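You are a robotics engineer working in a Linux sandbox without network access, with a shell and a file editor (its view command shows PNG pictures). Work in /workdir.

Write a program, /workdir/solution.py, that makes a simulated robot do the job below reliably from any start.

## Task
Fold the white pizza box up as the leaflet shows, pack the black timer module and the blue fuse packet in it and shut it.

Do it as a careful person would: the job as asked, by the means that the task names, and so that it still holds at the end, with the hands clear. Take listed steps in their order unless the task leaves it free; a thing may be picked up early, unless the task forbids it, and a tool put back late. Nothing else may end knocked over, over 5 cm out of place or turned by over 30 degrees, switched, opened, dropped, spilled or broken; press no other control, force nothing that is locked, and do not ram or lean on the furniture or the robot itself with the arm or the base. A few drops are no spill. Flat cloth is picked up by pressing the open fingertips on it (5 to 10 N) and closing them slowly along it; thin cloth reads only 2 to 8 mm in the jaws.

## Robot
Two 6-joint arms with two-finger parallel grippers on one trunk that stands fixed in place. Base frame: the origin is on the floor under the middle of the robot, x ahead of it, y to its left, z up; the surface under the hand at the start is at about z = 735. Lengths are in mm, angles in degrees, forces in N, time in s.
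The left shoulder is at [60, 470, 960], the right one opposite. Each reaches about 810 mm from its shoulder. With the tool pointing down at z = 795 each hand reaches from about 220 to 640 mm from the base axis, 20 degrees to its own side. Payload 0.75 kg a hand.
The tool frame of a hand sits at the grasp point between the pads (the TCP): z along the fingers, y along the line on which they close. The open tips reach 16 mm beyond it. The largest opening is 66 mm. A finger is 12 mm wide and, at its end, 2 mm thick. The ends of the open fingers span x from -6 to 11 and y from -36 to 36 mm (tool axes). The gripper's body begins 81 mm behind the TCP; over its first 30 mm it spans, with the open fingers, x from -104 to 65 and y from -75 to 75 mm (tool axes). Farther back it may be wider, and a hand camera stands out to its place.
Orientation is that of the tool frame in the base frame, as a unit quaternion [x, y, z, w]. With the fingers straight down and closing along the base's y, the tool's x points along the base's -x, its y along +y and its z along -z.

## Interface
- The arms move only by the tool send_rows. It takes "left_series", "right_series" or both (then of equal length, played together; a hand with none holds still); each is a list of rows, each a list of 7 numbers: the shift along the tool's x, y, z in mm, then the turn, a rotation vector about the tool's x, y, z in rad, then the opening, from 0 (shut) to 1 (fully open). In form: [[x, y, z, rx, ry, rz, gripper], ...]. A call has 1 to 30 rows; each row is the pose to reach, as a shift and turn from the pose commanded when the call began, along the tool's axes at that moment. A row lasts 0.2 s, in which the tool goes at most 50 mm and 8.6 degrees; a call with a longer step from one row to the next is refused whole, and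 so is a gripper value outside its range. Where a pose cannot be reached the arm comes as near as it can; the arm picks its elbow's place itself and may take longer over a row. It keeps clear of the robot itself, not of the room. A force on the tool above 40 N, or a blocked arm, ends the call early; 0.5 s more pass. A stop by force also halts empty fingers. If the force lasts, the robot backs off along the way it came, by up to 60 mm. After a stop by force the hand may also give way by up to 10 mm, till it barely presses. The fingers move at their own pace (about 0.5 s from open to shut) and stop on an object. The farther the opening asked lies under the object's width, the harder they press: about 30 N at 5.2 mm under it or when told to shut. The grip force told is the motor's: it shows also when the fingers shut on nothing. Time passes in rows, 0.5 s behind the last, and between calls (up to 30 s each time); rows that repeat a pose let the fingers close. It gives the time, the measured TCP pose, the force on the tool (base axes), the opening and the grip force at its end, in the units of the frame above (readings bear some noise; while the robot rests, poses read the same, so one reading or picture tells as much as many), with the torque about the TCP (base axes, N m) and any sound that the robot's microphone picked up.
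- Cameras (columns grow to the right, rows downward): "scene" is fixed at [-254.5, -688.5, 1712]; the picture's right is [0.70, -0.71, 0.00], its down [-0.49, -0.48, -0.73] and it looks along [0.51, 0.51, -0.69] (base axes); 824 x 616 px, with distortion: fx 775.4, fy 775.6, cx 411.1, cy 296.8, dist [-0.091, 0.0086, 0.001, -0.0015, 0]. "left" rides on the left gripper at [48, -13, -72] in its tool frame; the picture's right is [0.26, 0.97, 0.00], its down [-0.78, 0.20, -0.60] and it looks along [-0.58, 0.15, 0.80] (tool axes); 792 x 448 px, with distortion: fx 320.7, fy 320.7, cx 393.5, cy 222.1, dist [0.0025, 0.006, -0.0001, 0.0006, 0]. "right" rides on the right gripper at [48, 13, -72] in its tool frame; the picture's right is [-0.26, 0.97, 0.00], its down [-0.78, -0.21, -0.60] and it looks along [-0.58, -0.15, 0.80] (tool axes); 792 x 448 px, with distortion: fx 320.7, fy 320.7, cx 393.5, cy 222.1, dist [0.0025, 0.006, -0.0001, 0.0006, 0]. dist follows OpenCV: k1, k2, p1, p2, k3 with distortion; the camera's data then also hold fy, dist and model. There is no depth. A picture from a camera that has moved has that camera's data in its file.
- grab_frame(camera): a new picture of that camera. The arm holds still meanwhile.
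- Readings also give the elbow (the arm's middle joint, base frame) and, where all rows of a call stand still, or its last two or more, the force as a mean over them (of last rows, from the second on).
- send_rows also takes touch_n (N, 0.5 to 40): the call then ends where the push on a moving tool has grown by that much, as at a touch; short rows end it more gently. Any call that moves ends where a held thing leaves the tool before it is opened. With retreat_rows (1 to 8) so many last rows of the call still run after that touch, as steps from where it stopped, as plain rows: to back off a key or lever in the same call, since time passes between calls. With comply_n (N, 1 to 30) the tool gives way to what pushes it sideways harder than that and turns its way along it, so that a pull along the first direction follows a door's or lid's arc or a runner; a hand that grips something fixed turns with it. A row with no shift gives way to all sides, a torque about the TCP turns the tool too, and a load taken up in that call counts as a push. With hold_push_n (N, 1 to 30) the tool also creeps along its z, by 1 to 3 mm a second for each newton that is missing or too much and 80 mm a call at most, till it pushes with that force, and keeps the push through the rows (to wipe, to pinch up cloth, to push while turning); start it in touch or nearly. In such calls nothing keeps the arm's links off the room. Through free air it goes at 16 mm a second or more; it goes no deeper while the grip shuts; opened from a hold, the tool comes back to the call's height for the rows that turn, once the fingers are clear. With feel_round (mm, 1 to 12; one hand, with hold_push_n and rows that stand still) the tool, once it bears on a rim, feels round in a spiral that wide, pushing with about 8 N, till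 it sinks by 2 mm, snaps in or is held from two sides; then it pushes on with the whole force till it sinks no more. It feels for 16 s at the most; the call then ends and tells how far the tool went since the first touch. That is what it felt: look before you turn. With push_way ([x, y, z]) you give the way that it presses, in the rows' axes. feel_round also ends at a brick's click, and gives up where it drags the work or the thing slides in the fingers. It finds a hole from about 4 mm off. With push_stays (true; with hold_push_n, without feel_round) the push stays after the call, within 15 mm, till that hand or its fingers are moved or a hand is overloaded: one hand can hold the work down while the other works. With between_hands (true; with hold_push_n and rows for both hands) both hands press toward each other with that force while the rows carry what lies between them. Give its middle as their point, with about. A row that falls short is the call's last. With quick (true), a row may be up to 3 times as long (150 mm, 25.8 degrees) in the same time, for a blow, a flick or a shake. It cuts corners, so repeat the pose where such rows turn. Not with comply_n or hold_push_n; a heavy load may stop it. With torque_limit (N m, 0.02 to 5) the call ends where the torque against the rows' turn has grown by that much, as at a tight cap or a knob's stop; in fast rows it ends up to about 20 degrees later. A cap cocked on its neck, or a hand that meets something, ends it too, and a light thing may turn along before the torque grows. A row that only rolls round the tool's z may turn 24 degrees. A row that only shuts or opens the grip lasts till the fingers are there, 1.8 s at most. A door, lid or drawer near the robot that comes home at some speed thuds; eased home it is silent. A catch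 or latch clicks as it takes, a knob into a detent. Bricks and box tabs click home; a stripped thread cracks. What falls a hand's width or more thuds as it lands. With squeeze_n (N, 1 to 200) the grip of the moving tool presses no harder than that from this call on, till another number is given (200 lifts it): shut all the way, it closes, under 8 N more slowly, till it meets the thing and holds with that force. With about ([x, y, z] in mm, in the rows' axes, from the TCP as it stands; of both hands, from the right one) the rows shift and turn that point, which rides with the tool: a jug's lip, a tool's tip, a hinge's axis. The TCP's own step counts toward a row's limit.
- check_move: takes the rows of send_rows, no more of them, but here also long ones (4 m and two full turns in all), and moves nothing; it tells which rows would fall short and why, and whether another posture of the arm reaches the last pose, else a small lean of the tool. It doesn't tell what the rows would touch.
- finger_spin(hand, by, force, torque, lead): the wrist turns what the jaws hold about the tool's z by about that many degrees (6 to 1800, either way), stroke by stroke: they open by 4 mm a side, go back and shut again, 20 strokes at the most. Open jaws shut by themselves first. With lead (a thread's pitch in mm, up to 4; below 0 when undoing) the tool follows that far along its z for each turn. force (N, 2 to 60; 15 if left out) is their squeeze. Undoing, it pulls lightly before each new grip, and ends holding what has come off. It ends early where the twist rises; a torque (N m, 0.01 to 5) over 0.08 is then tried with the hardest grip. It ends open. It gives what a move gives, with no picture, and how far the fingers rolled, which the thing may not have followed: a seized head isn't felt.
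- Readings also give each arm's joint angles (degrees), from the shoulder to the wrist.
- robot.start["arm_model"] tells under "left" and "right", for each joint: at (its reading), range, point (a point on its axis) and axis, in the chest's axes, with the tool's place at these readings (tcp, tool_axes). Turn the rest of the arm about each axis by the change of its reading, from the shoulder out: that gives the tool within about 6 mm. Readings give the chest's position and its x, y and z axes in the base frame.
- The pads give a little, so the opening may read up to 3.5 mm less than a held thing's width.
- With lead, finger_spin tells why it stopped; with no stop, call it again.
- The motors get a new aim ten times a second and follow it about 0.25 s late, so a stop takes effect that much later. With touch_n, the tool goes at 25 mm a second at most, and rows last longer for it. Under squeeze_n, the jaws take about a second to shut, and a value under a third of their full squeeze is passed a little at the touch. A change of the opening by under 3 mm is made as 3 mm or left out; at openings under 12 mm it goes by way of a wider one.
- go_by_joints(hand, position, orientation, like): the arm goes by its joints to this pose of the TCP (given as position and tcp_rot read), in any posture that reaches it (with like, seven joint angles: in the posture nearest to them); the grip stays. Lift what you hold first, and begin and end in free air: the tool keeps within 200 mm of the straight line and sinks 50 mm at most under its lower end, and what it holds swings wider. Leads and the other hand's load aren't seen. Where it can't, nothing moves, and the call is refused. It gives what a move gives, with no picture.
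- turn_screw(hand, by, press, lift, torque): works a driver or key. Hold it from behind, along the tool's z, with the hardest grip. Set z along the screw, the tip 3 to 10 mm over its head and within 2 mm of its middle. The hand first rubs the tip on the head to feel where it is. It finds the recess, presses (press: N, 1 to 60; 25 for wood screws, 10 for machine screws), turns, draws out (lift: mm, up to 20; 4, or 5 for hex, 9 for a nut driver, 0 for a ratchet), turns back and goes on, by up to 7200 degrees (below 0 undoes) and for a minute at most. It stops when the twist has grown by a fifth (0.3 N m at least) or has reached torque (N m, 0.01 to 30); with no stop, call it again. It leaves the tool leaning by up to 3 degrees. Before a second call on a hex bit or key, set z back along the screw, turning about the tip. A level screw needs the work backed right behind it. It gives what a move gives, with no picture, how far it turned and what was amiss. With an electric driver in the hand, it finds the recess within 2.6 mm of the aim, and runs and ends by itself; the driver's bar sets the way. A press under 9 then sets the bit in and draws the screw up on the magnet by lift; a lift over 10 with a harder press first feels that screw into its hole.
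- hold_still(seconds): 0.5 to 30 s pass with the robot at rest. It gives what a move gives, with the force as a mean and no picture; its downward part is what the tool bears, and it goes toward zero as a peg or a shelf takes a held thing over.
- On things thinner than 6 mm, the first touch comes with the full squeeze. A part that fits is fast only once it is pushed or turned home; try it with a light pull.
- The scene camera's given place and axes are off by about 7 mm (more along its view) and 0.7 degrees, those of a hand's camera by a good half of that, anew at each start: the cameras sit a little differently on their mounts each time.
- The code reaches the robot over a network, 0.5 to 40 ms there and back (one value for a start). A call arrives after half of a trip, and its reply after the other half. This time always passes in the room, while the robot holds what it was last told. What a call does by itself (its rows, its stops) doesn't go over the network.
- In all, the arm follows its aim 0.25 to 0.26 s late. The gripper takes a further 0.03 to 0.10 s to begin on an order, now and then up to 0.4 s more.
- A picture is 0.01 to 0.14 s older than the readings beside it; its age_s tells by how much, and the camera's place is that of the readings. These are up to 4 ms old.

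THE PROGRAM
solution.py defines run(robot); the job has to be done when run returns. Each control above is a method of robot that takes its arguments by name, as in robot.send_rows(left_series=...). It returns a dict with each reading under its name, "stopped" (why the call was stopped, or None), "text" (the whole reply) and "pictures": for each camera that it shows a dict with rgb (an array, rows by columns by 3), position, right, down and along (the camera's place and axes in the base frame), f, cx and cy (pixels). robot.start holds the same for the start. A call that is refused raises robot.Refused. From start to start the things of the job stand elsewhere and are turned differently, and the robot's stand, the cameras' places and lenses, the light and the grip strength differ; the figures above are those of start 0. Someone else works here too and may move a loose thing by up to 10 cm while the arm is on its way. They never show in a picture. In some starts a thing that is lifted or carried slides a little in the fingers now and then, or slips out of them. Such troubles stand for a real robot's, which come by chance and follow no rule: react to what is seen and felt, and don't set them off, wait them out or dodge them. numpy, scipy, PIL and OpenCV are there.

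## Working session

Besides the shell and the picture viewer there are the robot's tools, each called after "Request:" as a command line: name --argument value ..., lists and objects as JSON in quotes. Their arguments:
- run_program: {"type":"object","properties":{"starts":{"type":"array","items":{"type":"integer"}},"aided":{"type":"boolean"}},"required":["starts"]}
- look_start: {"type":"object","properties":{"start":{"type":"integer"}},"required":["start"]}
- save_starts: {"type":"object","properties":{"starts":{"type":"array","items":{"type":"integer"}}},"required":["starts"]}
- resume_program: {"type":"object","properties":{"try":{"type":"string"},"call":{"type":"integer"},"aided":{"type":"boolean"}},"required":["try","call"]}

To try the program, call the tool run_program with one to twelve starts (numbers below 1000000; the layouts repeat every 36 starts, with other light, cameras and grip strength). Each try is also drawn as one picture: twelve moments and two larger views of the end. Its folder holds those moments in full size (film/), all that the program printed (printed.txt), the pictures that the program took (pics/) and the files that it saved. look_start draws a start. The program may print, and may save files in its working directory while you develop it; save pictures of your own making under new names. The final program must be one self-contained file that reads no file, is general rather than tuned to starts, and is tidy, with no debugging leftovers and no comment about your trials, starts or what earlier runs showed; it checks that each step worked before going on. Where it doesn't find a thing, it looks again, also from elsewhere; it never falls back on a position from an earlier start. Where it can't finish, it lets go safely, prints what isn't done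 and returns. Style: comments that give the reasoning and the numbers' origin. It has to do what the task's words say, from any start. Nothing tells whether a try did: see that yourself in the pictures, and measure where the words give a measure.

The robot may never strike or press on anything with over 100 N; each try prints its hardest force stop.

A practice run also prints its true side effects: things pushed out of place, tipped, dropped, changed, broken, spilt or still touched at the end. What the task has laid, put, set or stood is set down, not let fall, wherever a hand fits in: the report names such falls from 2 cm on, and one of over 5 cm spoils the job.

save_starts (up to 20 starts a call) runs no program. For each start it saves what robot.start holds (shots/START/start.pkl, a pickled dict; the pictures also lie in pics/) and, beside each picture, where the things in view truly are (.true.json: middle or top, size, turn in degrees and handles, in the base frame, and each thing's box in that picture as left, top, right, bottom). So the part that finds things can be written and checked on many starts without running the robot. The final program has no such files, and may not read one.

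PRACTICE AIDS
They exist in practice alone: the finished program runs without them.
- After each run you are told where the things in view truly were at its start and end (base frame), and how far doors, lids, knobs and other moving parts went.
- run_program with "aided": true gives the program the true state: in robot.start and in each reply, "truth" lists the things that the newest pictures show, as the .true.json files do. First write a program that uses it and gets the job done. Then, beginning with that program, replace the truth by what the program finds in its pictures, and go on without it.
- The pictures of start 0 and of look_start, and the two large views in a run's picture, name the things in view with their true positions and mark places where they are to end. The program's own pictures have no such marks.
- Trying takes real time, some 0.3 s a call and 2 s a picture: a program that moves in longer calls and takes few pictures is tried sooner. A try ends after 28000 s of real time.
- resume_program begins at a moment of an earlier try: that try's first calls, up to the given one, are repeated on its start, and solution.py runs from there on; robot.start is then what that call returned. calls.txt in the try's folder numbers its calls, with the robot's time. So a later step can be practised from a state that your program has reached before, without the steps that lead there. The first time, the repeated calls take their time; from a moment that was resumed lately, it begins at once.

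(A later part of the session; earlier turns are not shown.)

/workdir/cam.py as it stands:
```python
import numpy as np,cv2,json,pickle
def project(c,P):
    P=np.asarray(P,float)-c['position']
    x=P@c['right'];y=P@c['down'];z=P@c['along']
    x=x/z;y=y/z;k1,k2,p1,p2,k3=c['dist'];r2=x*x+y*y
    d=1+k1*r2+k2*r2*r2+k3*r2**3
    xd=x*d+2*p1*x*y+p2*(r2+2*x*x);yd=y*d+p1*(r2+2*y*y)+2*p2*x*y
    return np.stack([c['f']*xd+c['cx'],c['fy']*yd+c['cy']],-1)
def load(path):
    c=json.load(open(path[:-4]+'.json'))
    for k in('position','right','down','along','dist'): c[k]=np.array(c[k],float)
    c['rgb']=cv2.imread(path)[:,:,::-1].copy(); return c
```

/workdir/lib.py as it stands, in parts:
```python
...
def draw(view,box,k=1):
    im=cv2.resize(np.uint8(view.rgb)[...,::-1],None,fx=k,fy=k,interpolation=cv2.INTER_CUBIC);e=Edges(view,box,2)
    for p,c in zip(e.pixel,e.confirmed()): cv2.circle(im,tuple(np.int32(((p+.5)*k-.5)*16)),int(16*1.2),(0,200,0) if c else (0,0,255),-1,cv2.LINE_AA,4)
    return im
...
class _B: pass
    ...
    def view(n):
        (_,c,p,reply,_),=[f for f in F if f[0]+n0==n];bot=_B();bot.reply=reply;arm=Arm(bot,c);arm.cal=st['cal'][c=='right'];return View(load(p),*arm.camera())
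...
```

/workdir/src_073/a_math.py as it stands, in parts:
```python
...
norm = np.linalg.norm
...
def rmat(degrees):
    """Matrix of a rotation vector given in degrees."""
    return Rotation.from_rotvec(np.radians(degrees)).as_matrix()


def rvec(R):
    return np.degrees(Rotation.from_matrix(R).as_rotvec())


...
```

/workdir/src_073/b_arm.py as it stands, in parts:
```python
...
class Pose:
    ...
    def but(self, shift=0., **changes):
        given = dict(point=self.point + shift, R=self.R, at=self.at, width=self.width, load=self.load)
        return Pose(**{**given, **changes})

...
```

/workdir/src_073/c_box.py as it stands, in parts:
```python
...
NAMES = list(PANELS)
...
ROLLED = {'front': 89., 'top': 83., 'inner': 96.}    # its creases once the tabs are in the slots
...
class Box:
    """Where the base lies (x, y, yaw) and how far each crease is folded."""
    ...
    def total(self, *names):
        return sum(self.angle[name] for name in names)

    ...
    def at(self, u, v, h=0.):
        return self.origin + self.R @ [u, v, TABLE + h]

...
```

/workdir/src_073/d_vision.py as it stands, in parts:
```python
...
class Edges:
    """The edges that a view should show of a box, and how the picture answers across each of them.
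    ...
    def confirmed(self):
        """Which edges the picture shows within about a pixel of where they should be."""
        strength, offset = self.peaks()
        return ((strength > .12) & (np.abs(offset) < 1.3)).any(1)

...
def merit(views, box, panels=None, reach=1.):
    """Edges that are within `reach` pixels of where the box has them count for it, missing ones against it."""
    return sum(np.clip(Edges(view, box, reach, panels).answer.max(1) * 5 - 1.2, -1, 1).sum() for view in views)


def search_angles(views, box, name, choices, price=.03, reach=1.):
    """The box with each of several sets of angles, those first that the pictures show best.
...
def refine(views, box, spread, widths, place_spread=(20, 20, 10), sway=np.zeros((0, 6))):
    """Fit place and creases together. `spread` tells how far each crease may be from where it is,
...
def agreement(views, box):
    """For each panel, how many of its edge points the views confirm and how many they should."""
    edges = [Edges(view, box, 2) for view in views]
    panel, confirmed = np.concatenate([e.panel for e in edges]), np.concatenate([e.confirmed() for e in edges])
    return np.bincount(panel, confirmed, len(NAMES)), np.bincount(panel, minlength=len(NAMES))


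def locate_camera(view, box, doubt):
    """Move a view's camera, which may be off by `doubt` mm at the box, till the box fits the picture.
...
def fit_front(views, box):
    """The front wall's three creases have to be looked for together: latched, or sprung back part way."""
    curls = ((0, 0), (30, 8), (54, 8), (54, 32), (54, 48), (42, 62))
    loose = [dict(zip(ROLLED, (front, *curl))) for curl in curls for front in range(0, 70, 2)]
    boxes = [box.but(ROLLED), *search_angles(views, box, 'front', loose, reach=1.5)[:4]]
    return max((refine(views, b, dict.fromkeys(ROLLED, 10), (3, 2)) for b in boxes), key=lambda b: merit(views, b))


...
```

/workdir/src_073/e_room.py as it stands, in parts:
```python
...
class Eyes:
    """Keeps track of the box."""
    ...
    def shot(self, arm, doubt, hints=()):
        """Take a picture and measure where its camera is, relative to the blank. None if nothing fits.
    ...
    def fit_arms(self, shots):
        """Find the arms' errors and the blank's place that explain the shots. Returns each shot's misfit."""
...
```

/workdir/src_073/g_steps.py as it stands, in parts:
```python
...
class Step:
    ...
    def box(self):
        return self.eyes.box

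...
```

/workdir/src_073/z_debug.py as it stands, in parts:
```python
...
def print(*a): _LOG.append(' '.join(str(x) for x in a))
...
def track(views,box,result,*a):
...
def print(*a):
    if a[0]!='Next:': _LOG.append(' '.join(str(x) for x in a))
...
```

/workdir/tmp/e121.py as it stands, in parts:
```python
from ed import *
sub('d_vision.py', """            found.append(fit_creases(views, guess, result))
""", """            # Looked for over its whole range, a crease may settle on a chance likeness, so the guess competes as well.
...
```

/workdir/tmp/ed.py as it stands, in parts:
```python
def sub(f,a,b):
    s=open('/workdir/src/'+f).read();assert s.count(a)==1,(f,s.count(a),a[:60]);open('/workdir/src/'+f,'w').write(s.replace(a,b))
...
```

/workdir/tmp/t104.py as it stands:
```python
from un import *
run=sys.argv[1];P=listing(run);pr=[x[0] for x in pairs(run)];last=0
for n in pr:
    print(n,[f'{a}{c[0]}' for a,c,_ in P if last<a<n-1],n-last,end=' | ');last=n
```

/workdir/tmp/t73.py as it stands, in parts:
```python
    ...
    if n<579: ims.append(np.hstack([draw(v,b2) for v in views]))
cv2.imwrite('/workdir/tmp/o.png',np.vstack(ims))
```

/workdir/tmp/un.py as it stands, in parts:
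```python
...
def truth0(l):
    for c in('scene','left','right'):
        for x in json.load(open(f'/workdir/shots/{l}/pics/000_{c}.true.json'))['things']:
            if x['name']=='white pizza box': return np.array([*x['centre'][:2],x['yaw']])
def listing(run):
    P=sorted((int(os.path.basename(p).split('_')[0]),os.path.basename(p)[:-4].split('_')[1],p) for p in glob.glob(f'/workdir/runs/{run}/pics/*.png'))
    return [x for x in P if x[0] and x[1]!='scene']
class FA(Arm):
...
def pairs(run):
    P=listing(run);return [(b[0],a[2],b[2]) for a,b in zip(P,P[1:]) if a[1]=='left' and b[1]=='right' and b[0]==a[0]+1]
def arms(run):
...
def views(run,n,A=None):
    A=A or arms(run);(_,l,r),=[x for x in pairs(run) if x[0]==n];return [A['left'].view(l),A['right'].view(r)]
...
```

```bash
cd /workdir && cat > tmp/t120.py <<'E'
from un import *
run='075_start383'
A={h:FA(h) for h in('left','right')}
E=Eyes.__new__(Eyes);E.bot=type('B',(),dict(arms=tuple(A.values())));E.box=Box(truth0(383%36));shots=[]
T=[]
for h in A:
    own=[]
    for n,cam,p in listing(run):
        if 8<n<70 and cam==h:
            E.view=lambda c:A[h].view(p)
            s=E.shot(A[h],70 if len(own)<2 else 30)
            v=s['view'] if s else A[h].view(p)
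            if not s: locate_camera(v,E.box,30)
            c,e=(x.sum() for x in agreement([v],E.box))
            print(n,h,bool(s),c,e,round(c/max(e,1),2),v.white,flush=True)
            if s: own.append(s);E.fit_arms(own)
            im=cv2.imread(p);ed=Edges(v,E.box,2)
            for px,ok in zip(ed.pixel,ed.confirmed()): cv2.circle(im,tuple(np.int32(px)),2,(0,255,0) if ok else (0,0,255),-1)
            cv2.putText(im,f'{n} {h} {bool(s)}',(5,25),0,.9,(255,0,255),2);T.append(cv2.resize(im,(396,224),interpolation=cv2.INTER_AREA))
    shots+=own
print(E.fit_arms(shots).round(1),E.box.place)
while len(T)%4:T.append(T[0]*0)
cv2.imwrite('/workdir/tmp/o.png',np.vstack([np.hstack(T[i:i+4]) for i in range(0,len(T),4)]))
E
cat py; cat lib.py | head -20; ./py tmp/t120.py
```

```text
#!/bin/bash
cd /workdir; PYTHONPATH=/workdir:$PYTHONPATH exec python3 "$@"
import glob
exec(''.join(open(f).read() for f in sorted(glob.glob('/workdir/src/[a-y]_*.py'))))
import pickle,json,time,sys,re
np.set_printoptions(precision=1,suppress=True,linewidth=200)
from cam import load
def draw(view,box,k=1):
    im=cv2.resize(np.uint8(view.rgb)[...,::-1],None,fx=k,fy=k,interpolation=cv2.INTER_CUBIC);e=Edges(view,box,2)
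    for p,c in zip(e.pixel,e.confirmed()): cv2.circle(im,tuple(np.int32(((p+.5)*k-.5)*16)),int(16*1.2),(0,200,0) if c else (0,0,255),-1,cv2.LINE_AA,4)
    return im
class Replay:
    """Plays back a recorded try, whatever the arguments."""
    class Refused(Exception): pass
    def __init__(s,run):
        s.dir=sorted(glob.glob(f'/workdir/runs/{run}*'),key=len)[0]; s.rec=pickle.load(open(s.dir+'/rec.pkl','rb')); s.i=0
        s.pics=[p for p in sorted(glob.glob(s.dir+'/pics/*.png'),key=lambda p:int(p.split('/')[-1].split('_')[0])) if not p.split('/')[-1].startswith('000')]; s.k=0
        s.start=dict(s.rec[0][2])
    def __getattr__(s,name):
        def f(**kw):
            while s.rec[s.i][0]!=name and (name=='grab_frame' or s.rec[s.i][0]!='grab_frame'): s.i+=1
            k,a,r=s.rec[s.i]
15 left True 156.0 176 0.89 233.10866
18 left False 79.0 94 0.84 219.86325
20 left False 106.0 127 0.83 213.9972
23 left True 65.0 71 0.92 206.64565
25 left False 105.0 127 0.83 206.10056
28 left False 103.0 123 0.84 223.29253
30 left True 150.0 168 0.89 246.00458
33 left True 127.0 145 0.88 233.06612
37 left True 85.0 85 1.0 227.17654
39 left True 145.0 153 0.95 225.46747
44 right True 170.0 174 0.98 240.56227
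46 right False 82.0 98 0.84 240.78763
49 right True 114.0 119 0.96 230.37302
52 right True 148.0 152 0.97 234.21999
54 right True 102.0 111 0.92 240.59668
57 right True 166.0 172 0.97 247.06653
59 right True 125.0 140 0.89 254.11697
62 right True 123.0 123 1.0 240.96085
64 right True 90.0 98 0.92 254.25385
67 right True 117.0 131 0.89 251.9058
[1.2 1.4 1.2 1.1 1.2 2.  1.4 1.4 1.6 1.1 1.1 1.6 1.5 1.3 0.8] [317.6  29.4  -5.8]
```

View /workdir/tmp/o.png

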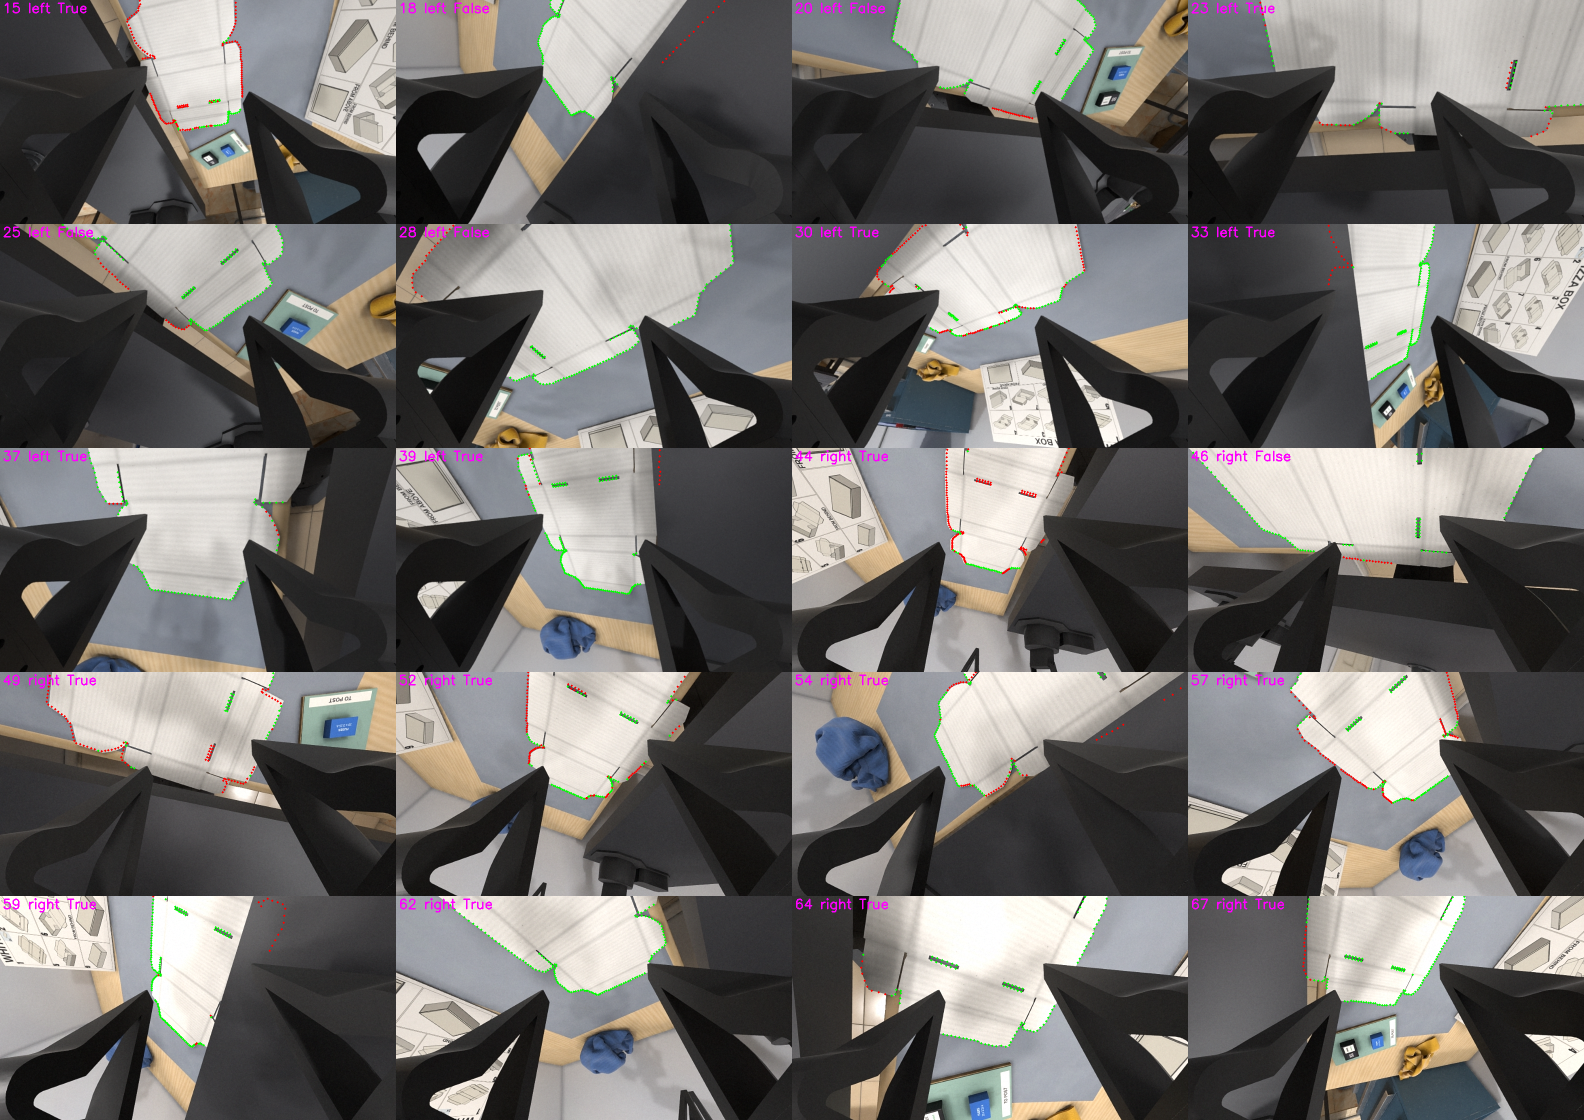

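```bash
cd /workdir && ./py tmp/t104.py 075_start380
```

```text
71 ['7l', '12l', '14l', '17l', '19l', '22l', '24l', '27l', '31l', '33l', '36l', '41r', '43r', '46r', '48r', '51r', '54r', '56r', '59r', '62r', '64r'] 71 | 81 ['74l'] 10 | 91 ['83l'] 10 | 100 ['93l'] 9 | 110 ['103l'] 10 | 119 ['112l'] 9 | 129 ['121l'] 10 | 141 ['133l'] 12 | 159 ['143l', '145r'] 18 | 173 ['162r', '164l'] 14 | 189 ['176r', '178l'] 16 | 203 ['191l', '194r'] 14 | 219 ['205l', '207r'] 16 | 231 ['222l'] 12 | 244 ['233l'] 13 | 263 ['246r', '248l'] 19 | 276 ['265l'] 13 | 295 ['279r', '281l'] 19 | 312 ['297l', '299r'] 17 | 329 ['314l', '316r'] 17 | 343 ['331l', '333r'] 14 | 359 ['346l', '348r'] 16 | 374 ['361l', '363r'] 15 | 391 ['376l', '378r'] 17 | 408 ['393l', '395r'] 17 | 422 ['410l', '412r'] 14 | 
```

View /workdir/runs/075_start380/film.png

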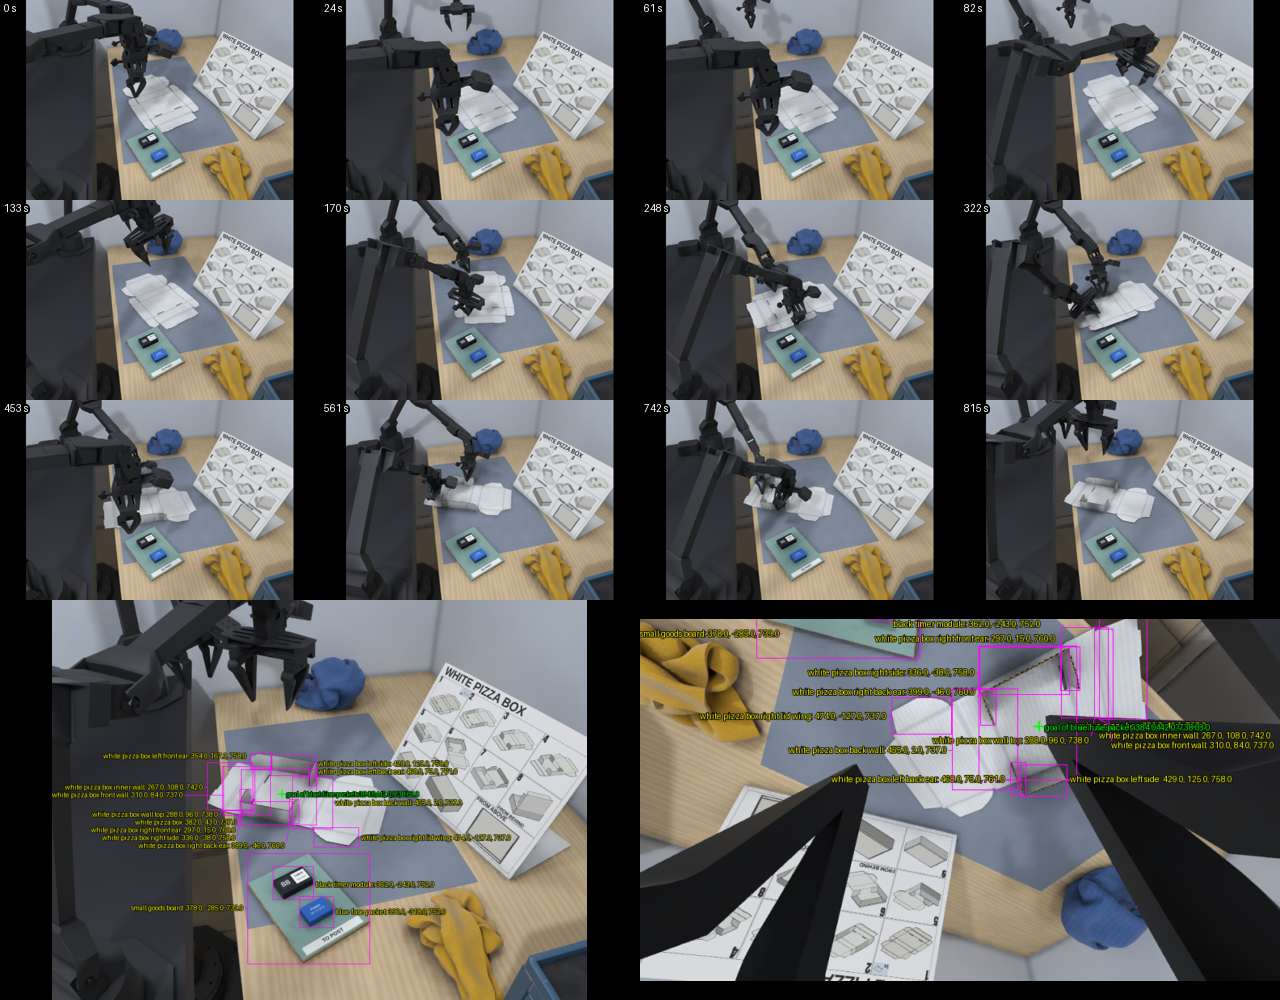

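```bash
cd /workdir && cat > tmp/t121.py <<'E'
from un import *
run='075_start380';A=arms(run)
steps_={159:{'side-':14.},173:{'side+':14.},189:{'side-':86.},203:{'side+':86.},219:{'front ear+':86.},263:{'back ear-':91.},295:{'back ear-':91.},312:{'back ear+':91.}}
box=Box(truth0(380%36));T=[];B={}
def sh(b): return f"{b.place} "+' '.join(f'{k}{b.angle[k]:.0f}' for k in NAMES[1:])
for n,_,_ in pairs(run):
    V=views(run,n,A);res=steps_.get(n,{'front':16.} if n>312 else {})
    b=None
    for turn in(0,30,-30,65,-65):
        b=track(V,box.but(place=box.place+[0,0,turn]),res)
        if b: break
    if b is None: print(n,'none',flush=True);continue
    B[n]=(box.place,box.angle,b.place,b.angle,res)
    box=b;c,e=agreement(V,b);print(n,sh(b),'|',[(NAMES[i],int(c[i]),int(e[i])) for i in range(len(NAMES)) if 'ear' in NAMES[i]],flush=True)
pickle.dump(B,open('/workdir/tmp/b380.pkl','wb'))
E
time ./py tmp/t121.py
```

```text
71 [473.2 -35.1  15.3] front-0 top0 inner0 back-0 lid0 flap0 side-0 front ear-0 back ear--0 wing--0 side+-0 front ear+0 back ear+0 wing+1 | [('front ear-', 27, 27), ('back ear-', 25, 25), ('front ear+', 23, 23), ('back ear+', 31, 31)]
81 [481.1 -19.4  19.9] front-0 top0 inner0 back-0 lid0 flap1 side--1 front ear-0 back ear-0 wing--0 side+-0 front ear+0 back ear+-0 wing+1 | [('front ear-', 27, 27), ('back ear-', 32, 32), ('front ear+', 17, 17), ('back ear+', 31, 31)]
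91 [466.3  -2.2  11. ] front0 top0 inner-1 back-0 lid0 flap1 side-0 front ear--0 back ear--0 wing-0 side+0 front ear+0 back ear+0 wing+2 | [('front ear-', 27, 27), ('back ear-', 25, 25), ('front ear+', 22, 22), ('back ear+', 31, 31)]
100 [488.   -5.  -11.6] front0 top-0 inner-1 back-0 lid0 flap1 side-1 front ear--1 back ear--1 wing--0 side+1 front ear+-0 back ear+0 wing+1 | [('front ear-', 27, 27), ('back ear-', 25, 25), ('front ear+', 27, 27), ('back ear+', 28, 28)]
110 [455.9  14.8 -36.1] front1 top-0 inner-2 back0 lid-0 flap1 side-1 front ear--1 back ear--1 wing-0 side+0 front ear+-1 back ear+0 wing+1 | [('front ear-', 17, 17), ('back ear-', 19, 19), ('front ear+', 17, 17), ('back ear+', 39, 39)]
119 [441.4  20.2 -40. ] front0 top0 inner-1 back-0 lid-0 flap1 side-0 front ear--0 back ear--0 wing-1 side+0 front ear+0 back ear+0 wing+1 | [('front ear-', 27, 27), ('back ear-', 25, 25), ('front ear+', 27, 27), ('back ear+', 38, 38)]
129 [411.2  -0.1 -56.6] front0 top1 inner-0 back0 lid-0 flap1 side-0 front ear-0 back ear-0 wing-1 side+0 front ear+1 back ear+0 wing+0 | [('front ear-', 21, 21), ('back ear-', 31, 31), ('front ear+', 24, 24), ('back ear+', 33, 33)]
141 [385.9 -23.4 -77.9] front0 top1 inner-0 back-0 lid0 flap1 side--0 front ear-1 back ear-1 wing-1 side+0 front ear+1 back ear+1 wing+0 | [('front ear-', 22, 22), ('back ear-', 27, 28), ('front ear+', 32, 32), ('back ear+', 33, 33)]
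159 [389.3 -25.8 -77.4] front1 top1 inner0 back-0 lid0 flap1 side-13 front ear-1 back ear-2 wing-2 side+2 front ear+0 back ear+1 wing+-0 | [('front ear-', 24, 24), ('back ear-', 31, 31), ('front ear+', 33, 35), ('back ear+', 24, 24)]
173 [392.4 -23.4 -76.8] front0 top1 inner1 back-1 lid1 flap0 side-17 front ear-0 back ear-2 wing-2 side+13 front ear+-0 back ear+1 wing+1 | [('front ear-', 28, 28), ('back ear-', 27, 27), ('front ear+', 27, 28), ('back ear+', 31, 31)]
189 [393.  -23.8 -76.8] front1 top1 inner0 back-0 lid0 flap1 side-82 front ear--1 back ear--1 wing-2 side+15 front ear+0 back ear+1 wing+1 | [('front ear-', 16, 16), ('back ear-', 13, 13), ('front ear+', 27, 27), ('back ear+', 31, 31)]
203 [394.4 -24.5 -76.7] front0 top1 inner0 back0 lid-0 flap1 side-82 front ear--1 back ear--1 wing-2 side+86 front ear+-9 back ear+-10 wing+2 | [('front ear-', 15, 16), ('back ear-', 16, 16), ('front ear+', 8, 16), ('back ear+', 12, 13)]
219 [396.2 -29.  -75.8] front0 top0 inner-0 back1 lid-1 flap0 side-82 front ear--2 back ear--1 wing-2 side+95 front ear+94 back ear+-10 wing+2 | [('front ear-', 15, 16), ('back ear-', 16, 16), ('front ear+', 12, 20), ('back ear+', 13, 16)]
231 [360.3 -41.4 -89.9] front49 top60 inner14 back-1 lid0 flap1 side-81 front ear--1 back ear--1 wing-2 side+95 front ear+93 back ear+-10 wing+2 | [('front ear-', 12, 13), ('back ear-', 13, 13), ('front ear+', 15, 20), ('back ear+', 14, 16)]
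244 [ 338.7   58.  -110.1] front-1 top2 inner0 back-1 lid1 flap0 side-80 front ear--1 back ear--0 wing-2 side+94 front ear+94 back ear+-9 wing+3 | [('front ear-', 12, 13), ('back ear-', 9, 13), ('front ear+', 13, 15), ('back ear+', 15, 15)]
263 [ 329.5   58.8 -115.3] front-3 top3 inner2 back-1 lid1 flap0 side-83 front ear--1 back ear-85 wing-1 side+85 front ear+87 back ear+-10 wing+1 | [('front ear-', 10, 11), ('back ear-', 19, 20), ('front ear+', 8, 8), ('back ear+', 15, 16)]
276 [ 377.8   58.  -110.8] front-0 top1 inner-1 back-0 lid0 flap0 side-81 front ear--1 back ear-85 wing-2 side+85 front ear+87 back ear+-9 wing+2 | [('front ear-', 8, 8), ('back ear-', 12, 20), ('front ear+', 16, 16), ('back ear+', 13, 13)]
295 [ 379.1   59.2 -111. ] front-2 top3 inner2 back-1 lid1 flap1 side-82 front ear--1 back ear-89 wing-1 side+85 front ear+86 back ear+-10 wing+1 | [('front ear-', 1, 1), ('back ear-', 19, 20), ('front ear+', 10, 20), ('back ear+', 13, 15)]
312 [ 379.7   58.7 -110.7] front-1 top2 inner-0 back-0 lid0 flap1 side-81 front ear--1 back ear-89 wing-2 side+86 front ear+86 back ear+89 wing+2 | [('front ear-', 8, 8), ('back ear-', 10, 20), ('front ear+', 16, 16), ('back ear+', 10, 16)]
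329 [ 378.5   54.  -112.7] front2 top0 inner-2 back-0 lid0 flap1 side-82 front ear--2 back ear-88 wing-1 side+86 front ear+86 back ear+89 wing+2 | [('front ear-', 8, 8), ('back ear-', 8, 20), ('front ear+', 15, 16), ('back ear+', 10, 16)]
343 [ 376.6   47.8 -115.4] front4 top1 inner-1 back-0 lid1 flap1 side-82 front ear--2 back ear-88 wing-1 side+86 front ear+86 back ear+89 wing+2 | [('front ear-', 8, 8), ('back ear-', 7, 20), ('front ear+', 16, 16), ('back ear+', 10, 16)]
359 [ 379.3   43.4 -116.4] front1 top5 inner2 back-0 lid0 flap1 side-81 front ear--2 back ear-88 wing-1 side+86 front ear+86 back ear+89 wing+1 | [('front ear-', 7, 8), ('back ear-', 7, 20), ('front ear+', 15, 16), ('back ear+', 9, 16)]
374 [ 380.2   41.3 -116.9] front2 top5 inner2 back-1 lid1 flap1 side-81 front ear--2 back ear-88 wing-1 side+86 front ear+86 back ear+89 wing+1 | [('front ear-', 8, 8), ('back ear-', 8, 20), ('front ear+', 15, 16), ('back ear+', 8, 16)]
391 [ 376.6   43.8 -118.5] front1 top6 inner3 back-0 lid-0 flap1 side-81 front ear--1 back ear-88 wing-1 side+86 front ear+86 back ear+88 wing+2 | [('front ear-', 8, 8), ('back ear-', 7, 20), ('front ear+', 15, 16), ('back ear+', 8, 16)]
408 [ 378.4   42.3 -119. ] front2 top5 inner2 back-0 lid0 flap1 side-81 front ear--1 back ear-88 wing-1 side+86 front ear+86 back ear+88 wing+1 | [('front ear-', 8, 8), ('back ear-', 6, 20), ('front ear+', 16, 16), ('back ear+', 8, 16)]
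422 [ 382.2   41.  -119.7] front2 top6 inner2 back0 lid-0 flap0 side-81 front ear--1 back ear-88 wing-1 side+85 front ear+86 back ear+89 wing+1 | [('front ear-', 8, 8), ('back ear-', 9, 20), ('front ear+', 15, 16), ('back ear+', 7, 16)]
real	0m42.793s
user	0m42.570s
sys	0m0.148s
```

```bash
cd /workdir && cat > tmp/t122.py <<'E'
from un import *
run='075_start380';A=arms(run);B=pickle.load(open('/workdir/tmp/b380.pkl','rb'))
V=views(run,231,A);bad=Box(*B[231][2:4]);good=bad.but({'front':0,'top':0,'inner':0})
for b in(good,bad):
    c,e=agreement(V,b);print(merit(V,b),[(NAMES[i],int(c[i]),int(e[i])) for i in range(len(NAMES))])
print([v.white for v in V])
cv2.imwrite('/workdir/tmp/o.png',np.vstack([np.hstack([draw(v,b) for v in V]) for b in(good,bad)]))
E
./py tmp/t122.py
```

```text
267.3302241285122 [('base', 34, 35), ('front', 12, 14), ('top', 1, 2), ('inner', 8, 36), ('back', 7, 7), ('lid', 10, 10), ('flap', 70, 70), ('side-', 23, 24), ('front ear-', 13, 14), ('back ear-', 13, 13), ('wing-', 20, 20), ('side+', 24, 38), ('front ear+', 15, 20), ('back ear+', 14, 16), ('wing+', 41, 41)]
254.621461240968 [('base', 22, 23), ('front', 7, 10), ('top', 0, 0), ('inner', 12, 58), ('back', 7, 7), ('lid', 10, 10), ('flap', 70, 70), ('side-', 23, 24), ('front ear-', 12, 13), ('back ear-', 13, 13), ('wing-', 20, 20), ('side+', 24, 38), ('front ear+', 15, 20), ('back ear+', 14, 16), ('wing+', 41, 41)]
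[np.float32(197.39), np.float32(219.3264)]
```

View /workdir/tmp/o.png

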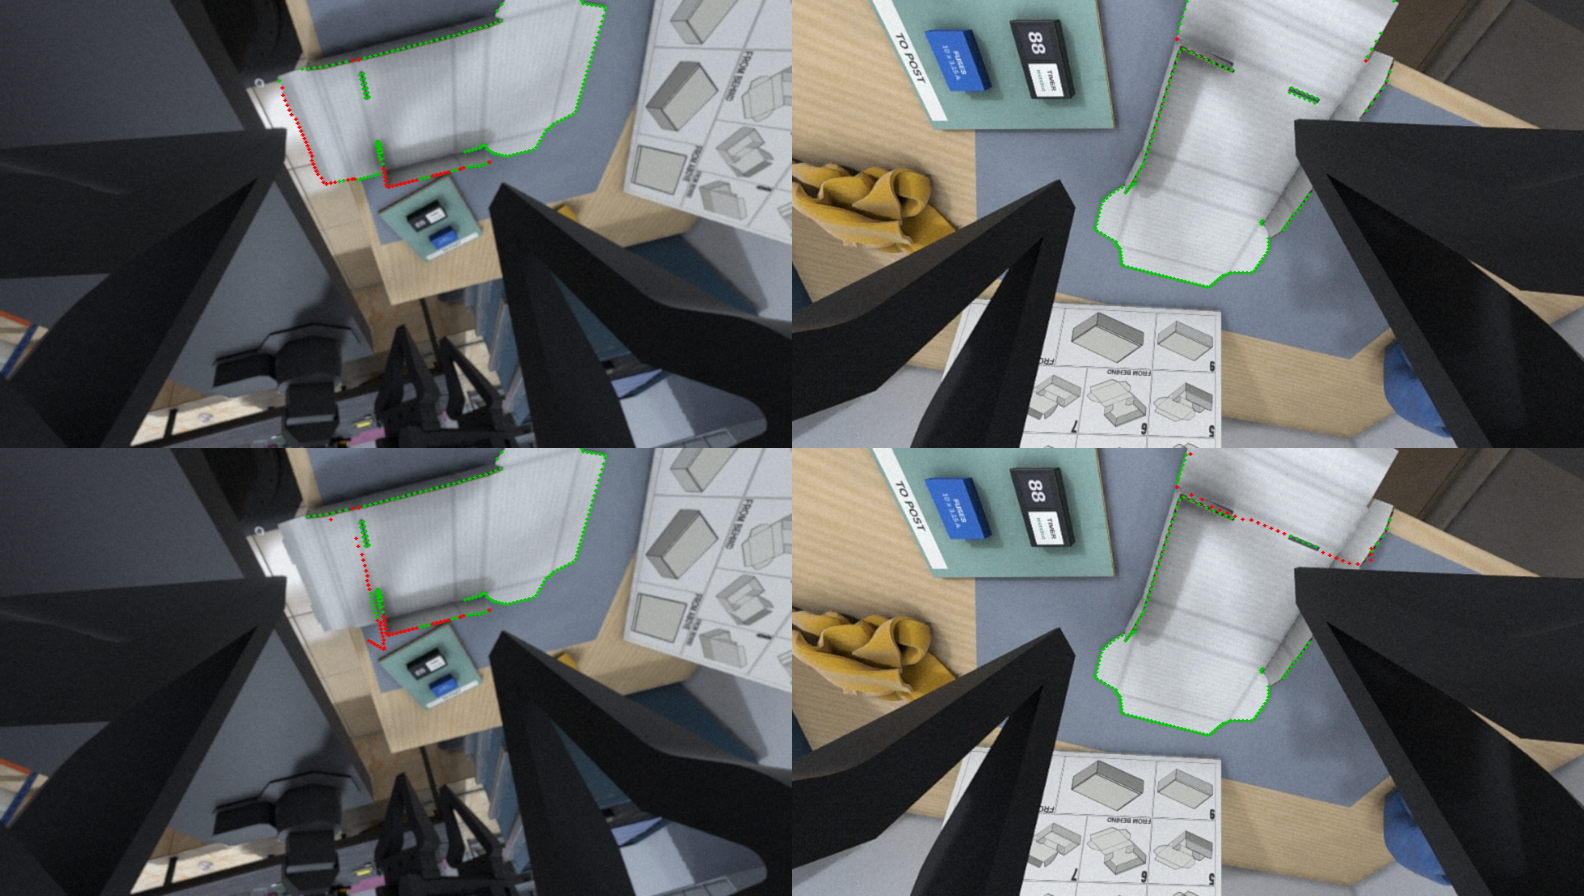

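```bash
cd /workdir && cat tmp/ed.py && cd tmp && cat > e130.py <<'E'
from ed import *
sub('d_vision','''    """The front wall's three creases have to be looked for together: latched, or sprung back part way."""
''','''    """The front wall's three creases have to be looked for together: as they were, latched, or sprung back
    part way. Card springs back by itself but does not fold by itself, so further folding has its price."""
''')
sub('d_vision','''    boxes = [box.but(ROLLED), *search_angles(views, box, 'front', loose, reach=1.5)[:4]]
    return max((refine(views, b, dict.fromkeys(ROLLED, 10), (3, 2)) for b in boxes), key=lambda b: merit(views, b))
''','''    boxes = [box, box.but(ROLLED), *search_angles(views, box, 'front', loose, reach=1.5)[:4]]
    return max((refine(views, b, dict.fromkeys(ROLLED, 10), (3, 2)) for b in boxes),
               key=lambda b: merit(views, b) - .1 * max(b.total(*ROLLED) - box.total(*ROLLED), 0))
''')
E
grep -n "def shot\|def find_blank\|def calibrate\|self.shot(" ../src/*.py; cat ../src/z_debug.py | head -80
```

```text
def sub(f,a,b):
    s=open('/workdir/src/'+f).read();assert s.count(a)==1,(f,s.count(a),a[:60]);open('/workdir/src/'+f,'w').write(s.replace(a,b))
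def between(f,a,z,b):
    s=open('/workdir/src/'+f).read();assert s.count(a)==1,(f,s.count(a),a[:60]);i=s.index(a);j=s.index(z,i+len(a)) if z else len(s);open('/workdir/src/'+f,'w').write(s[:i]+b+s[j:])
../src/e_room.py:258:    def shot(self, arm, doubt, hints=()):
../src/e_room.py:292:    def find_blank(self):
../src/e_room.py:298:            found = self.shot(arm, 70, hints)
../src/e_room.py:304:    def calibrate(self):
../src/e_room.py:313:                    if shot := self.shot(arm, 70 if len(own) < 2 else 30):

# ---------------- practice-only helpers
import builtins,traceback,pickle
np.set_printoptions(precision=1,suppress=True,linewidth=200)
_LOG=[];_REC=[];_N=[0];TRUTH={}
def print(*a): _LOG.append(' '.join(str(x) for x in a))
class _Spy:
    def __init__(s,r): s._r=r;s.start=r.start;s.Refused=r.Refused;_tr(r.start)
    def __getattr__(s,k):
        f=getattr(s._r,k)
        def g(**kw):
            _N[0]+=1
            r=f(**kw);_tr(r)
            if r.get('stopped'): print('  [stopped]',_N[0],r['stopped'][:140])
            for a,b in r.items():
                if 'reach' in a or 'sound' in a or not a.startswith(('left','right','time','chest','taken','stop','text','pictures','truth','hardest','the ')): print('  [key]',_N[0],a[:12],str(b)[:130])
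            for l in r['text'].split('\n'):
                if not l.startswith(('left','right','time','chest','taken','stop','hardest','heard')): print('  [txt]',_N[0],l[:140])
            _REC.append((k,kw,{a:b for a,b in r.items() if a not in('pictures','text')}))
            return r
        return g
def _tr(r):
    for e in r.get('truth') or []: TRUTH[e['name'].replace('white pizza box ','')]=dict(e,n=_N[0])
TN={'white pizza box':('base',0,0),'front wall':('front',0,-83.2),'wall top':('top',0,-108.2),'inner wall':('inner',0,-132.5),'back wall':('back',0,83.3),'lid':('lid',0,161.3),'lid flap':('flap',0,234.9)}
for w,s,t in(('left',-1,'-'),('right',1,'+')):
    TN.update({w+' side':('side'+t,s*113.2,0),w+' front ear':('front ear'+t,s*113,-85.3),w+' back ear':('back ear'+t,s*113,82.6),w+' lid wing':('wing'+t,s*102.7,164)})
def true_box():
    last=max(e['n'] for e in TRUTH.values());b=TRUTH['white pizza box']
    box=Box((*b['centre'][:2],b['yaw']),{TN[n][0]:e['now'] for n,e in TRUTH.items() if n in TN and 'now' in e})
    use=[n for n,e in TRUTH.items() if n in TN and e['n']>=last-1]
    def res(x):
        R,t=box.but(place=x).frames();return np.concatenate([(t[NAMES.index(TN[n][0])]+R[NAMES.index(TN[n][0])]@[*TN[n][1:],0]-TRUTH[n]['centre'])[:2] for n in use]+[(x-box.place)*.05])
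    return box.but(place=least_squares(res,box.place,loss='soft_l1').x)
def short(n): return (''.join(w[0] for w in n.split()) if ' ' in n else n[:2])+(n[-1] if n[-1] in '+-' else '')
def angles(b=None):
    b=b or true_box();return f'#{_N[0]} '+' '.join(f"{short(n)}={a:.0f}" for n,a in b.angle.items() if abs(a)>=1.5)+f" |{b.place}"

import time,base64,zlib
STATE=dict(marks={},gauge=None);RESUME=None;OVERRIDE=False;_T0=time.time()
def mine():
    t=true_box();a,b=STATE['gauge'];return t.but(place=[*(b.origin+b.R@a.R.T@(t.origin-a.origin))[:2],wrap(t.place[2]+b.place[2]-a.place[2])])
def off(box,t):
    last=max(e['n'] for e in TRUTH.values());fresh={TN[n][0] for n,e in TRUTH.items() if n in TN and e['n']>=last-1}
    d=difference(box.place,t.place);da={n:box.angle[n]-t.angle[n] for n in NAMES if n in fresh}
    return d,da,f'off {d} '+' '.join(f'{short(n)}{a:+.0f}' for n,a in da.items() if abs(a)>2.5)
_track=track
def track(views,box,result,*a):
    n=_N[0]-len(views);STATE['marks'][n]=(box.place,box.angle,dict(result),STATE.get('stage',0));t0=time.process_time()
    b=_track(views,box,result,*a)
    if not TRUTH: print('  look',n,angles(b) if b else None);return b
    t=mine();STATE.setdefault('truth',{})[n]=(t.place,t.angle)
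    if b:
        d,da,text=off(b,t);c,e=agreement(views,b);bad=norm(d*SLIDE_MM)>6 or max(abs(a) for n,a in da.items() if n not in('top','inner'))>7
        print('  look',n,angles(t).split(' ',1)[1],text,f'{c.sum():.0f}/{e.sum()} {time.process_time()-t0:.1f}s','BAD'*int(bad))
    else: print('  look',n,angles(t),'LOST')
    return t if OVERRIDE and (not b or bad) else b
_glance=Eyes.glance
def glance(self,arm,*a,**k):
    before=self.box;view=self.view;vs=[]
    self.view=lambda c:(vs.append(view(c)),vs[0])[1]
    try: _glance(self,arm,*a,**k)
    finally:
        del self.view;c,e=agreement(vs,self.box);STATE.setdefault('glances',{})[_N[0]]=(before.place,before.angle,a)
        print('    glance',_N[0],arm.hand,f'{c.sum():.0f}/{e.sum()}',difference(self.box.place,before.place),off(self.box,mine())[2] if TRUTH else '')
Eyes.glance=glance
def main(robot):
    if RESUME: _N[0]=RESUME[0]
    J=Job(robot);E=J.eyes;first=0
    if RESUME:
        STATE.update(pickle.loads(zlib.decompress(base64.b64decode(RESUME[1]))));E.room=Room.__new__(Room);E.room.__dict__.update(STATE['room'])
        if STATE.get('g'): STATE['gauge']=[Box(p) for p in STATE['g']]
        for a,c in zip(J.bot.arms,STATE['cal']): a.cal=c;a.forget()
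        J.bot.restate();place,angle,result,first=STATE['marks'][RESUME[0]];E.box=Box(place,angle);STATE['stage']=first
    else:
        E.calibrate();STATE.update(cal=[a.cal for a in J.bot.arms],room=E.room.__dict__,place=E.box.place);result={}
        if TRUTH: STATE['gauge']=true_box(),E.box;STATE['g']=[b.place for b in STATE['gauge']]
    J.look(result);stages=leaflet(Box(STATE['place']))
    for i in range(first,min(len(stages),LAST+1)):
        STATE['stage']=i;J.finish(stages[i],sum(stages[i+1:],[]));print(f"-- stage {i} done, robot {J.bot.reply['time_s']:.0f} s, real {time.time()-_T0:.0f} s")
    J.bot.hold(10);J.look()
```

```bash
cd /workdir && sed -i "s/'d_vision'/'d_vision.py'/" tmp/e130.py && (cd tmp && python3 e130.py) && cat > tmp/t123.py <<'E'
from un import *
# shares of right and wrong camera fits in the calibration shots
out=[]
for run in sys.argv[1:]:
    try: first=pairs(run)[0][0]-1
    except IndexError: first=70
    if '383' in run:
        first=70;A={h:FA(h) for h in('left','right')};E=Eyes.__new__(Eyes);E.bot=type('B',(),dict(arms=tuple(A.values())));E.box=Box(truth0(383%36));shots=[]
        for h in A:
            own=[]
            for n,cam,p in listing(run):
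                if n<first and cam==h:
                    E.view=lambda c:A[h].view(p)
                    if s:=E.shot(A[h],70 if len(own)<2 else 30): own.append(s);E.fit_arms(own)
            shots+=own
        E.fit_arms(shots);box=E.box
    else:
        A=arms(run);box=track(views(run,first+1,A),Box(truth0(int(run.split('start')[1])%36)),{}).but(dict.fromkeys(NAMES,0.))
    right,wrong=[],[]
    for n,cam,p in listing(run):
        if n>=first: break
        good=A[cam].view(p);cal=A[cam].cal;A[cam].cal=cal*0;v=A[cam].view(p);A[cam].cal=cal;p0,R0=v.p,v.R;r=[]
        for doubt in(30,70):
          for tip in (0*X,4*X,-4*X,4*Y,-4*Y)[:5 if doubt==30 else 1]:
            v.p,v.R=box.at(0,50)+rmat(tip)@(p0-box.at(0,50)),rmat(tip)@R0
            locate_camera(v,box,doubt);c,e=(x.sum() for x in agreement([v],box))
            ok=norm(v.p-good.p)<7 and norm(rvec(v.R@good.R.T))<1.5
            if ok: r.append(c/max(e,1))
            elif c>50: wrong.append((round(c/e,2),n,round(norm(v.p-good.p))))
        right.append(round(max(r,default=0),2))
    print(run,'right',sorted(right)[:7],'wrong',sorted(wrong)[::-1][:5],flush=True)
E
(./py tmp/t123.py 075_start383 075_start380 075_start365 075_start392 074_start337 > tmp/t123a.txt 2>&1 &) ; ./py tmp/t123.py 075_start371 075_start386 073_start300 074_start346 074_start355; sleep 5; cat tmp/t123a.txt
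```

```text
075_start371 right [np.float64(0.99), np.float64(0.99), np.float64(0.99), np.float64(0.99), np.float64(0.99), np.float64(1.0), np.float64(1.0)] wrong []
075_start386 right [np.float64(0.99), np.float64(0.99), np.float64(0.99), np.float64(0.99), np.float64(1.0), np.float64(1.0), np.float64(1.0)] wrong [(np.float64(0.51), 19, 55), (np.float64(0.51), 19, 55), (np.float64(0.51), 19, 55), (np.float64(0.39), 31, 36), (np.float64(0.34), 28, 75)]
073_start300 right [np.float64(0.97), np.float64(0.99), np.float64(0.99), np.float64(0.99), np.float64(0.99), np.float64(1.0), np.float64(1.0)] wrong [(np.float64(0.62), 18, 30), (np.float64(0.51), 51, 69), (np.float64(0.48), 51, 64), (np.float64(0.46), 46, 37)]
074_start346 right [np.float64(0.99), np.float64(0.99), np.float64(0.99), np.float64(0.99), np.float64(1.0), np.float64(1.0), np.float64(1.0)] wrong [(np.float64(0.59), 40, 10)]
074_start355 right [np.float64(0.98), np.float64(0.99), np.float64(0.99), np.float64(0.99), np.float64(0.99), np.float64(0.99), np.float64(1.0)] wrong []
075_start383 right [np.float64(0.83), np.float64(0.83), np.float64(0.84), np.float64(0.84), np.float64(0.84), np.float64(0.88), np.float64(0.88)] wrong [(np.float64(0.85), 62, 8), (np.float64(0.68), 54, 34)]
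075_start380 right [np.float64(0.99), np.float64(0.99), np.float64(0.99), np.float64(1.0), np.float64(1.0), np.float64(1.0), np.float64(1.0)] wrong [(np.float64(0.59), 51, 46)]
075_start365 right [np.float64(0.98), np.float64(0.98), np.float64(0.98), np.float64(0.99), np.float64(0.99), np.float64(0.99), np.float64(0.99)] wrong [(np.float64(0.74), 24, 15), (np.float64(0.68), 26, 13), (np.float64(0.66), 18, 33), (np.float64(0.65), 18, 33), (np.float64(0.55), 45, 25)]
075_start392 right [np.float64(0.99), np.float64(0.99), np.float64(0.99), np.float64(1.0), np.float64(1.0), np.float64(1.0), np.float64(1.0)] wrong [(np.float64(0.79), 35, 8)]
074_start337 right [np.float64(0.92), np.float64(0.99), np.float64(0.99), np.float64(0.99), np.float64(0.99), np.float64(1.0), np.float64(1.0)] wrong [(np.float64(0.87), 19, 9), (np.float64(0.48), 30, 46)]
```

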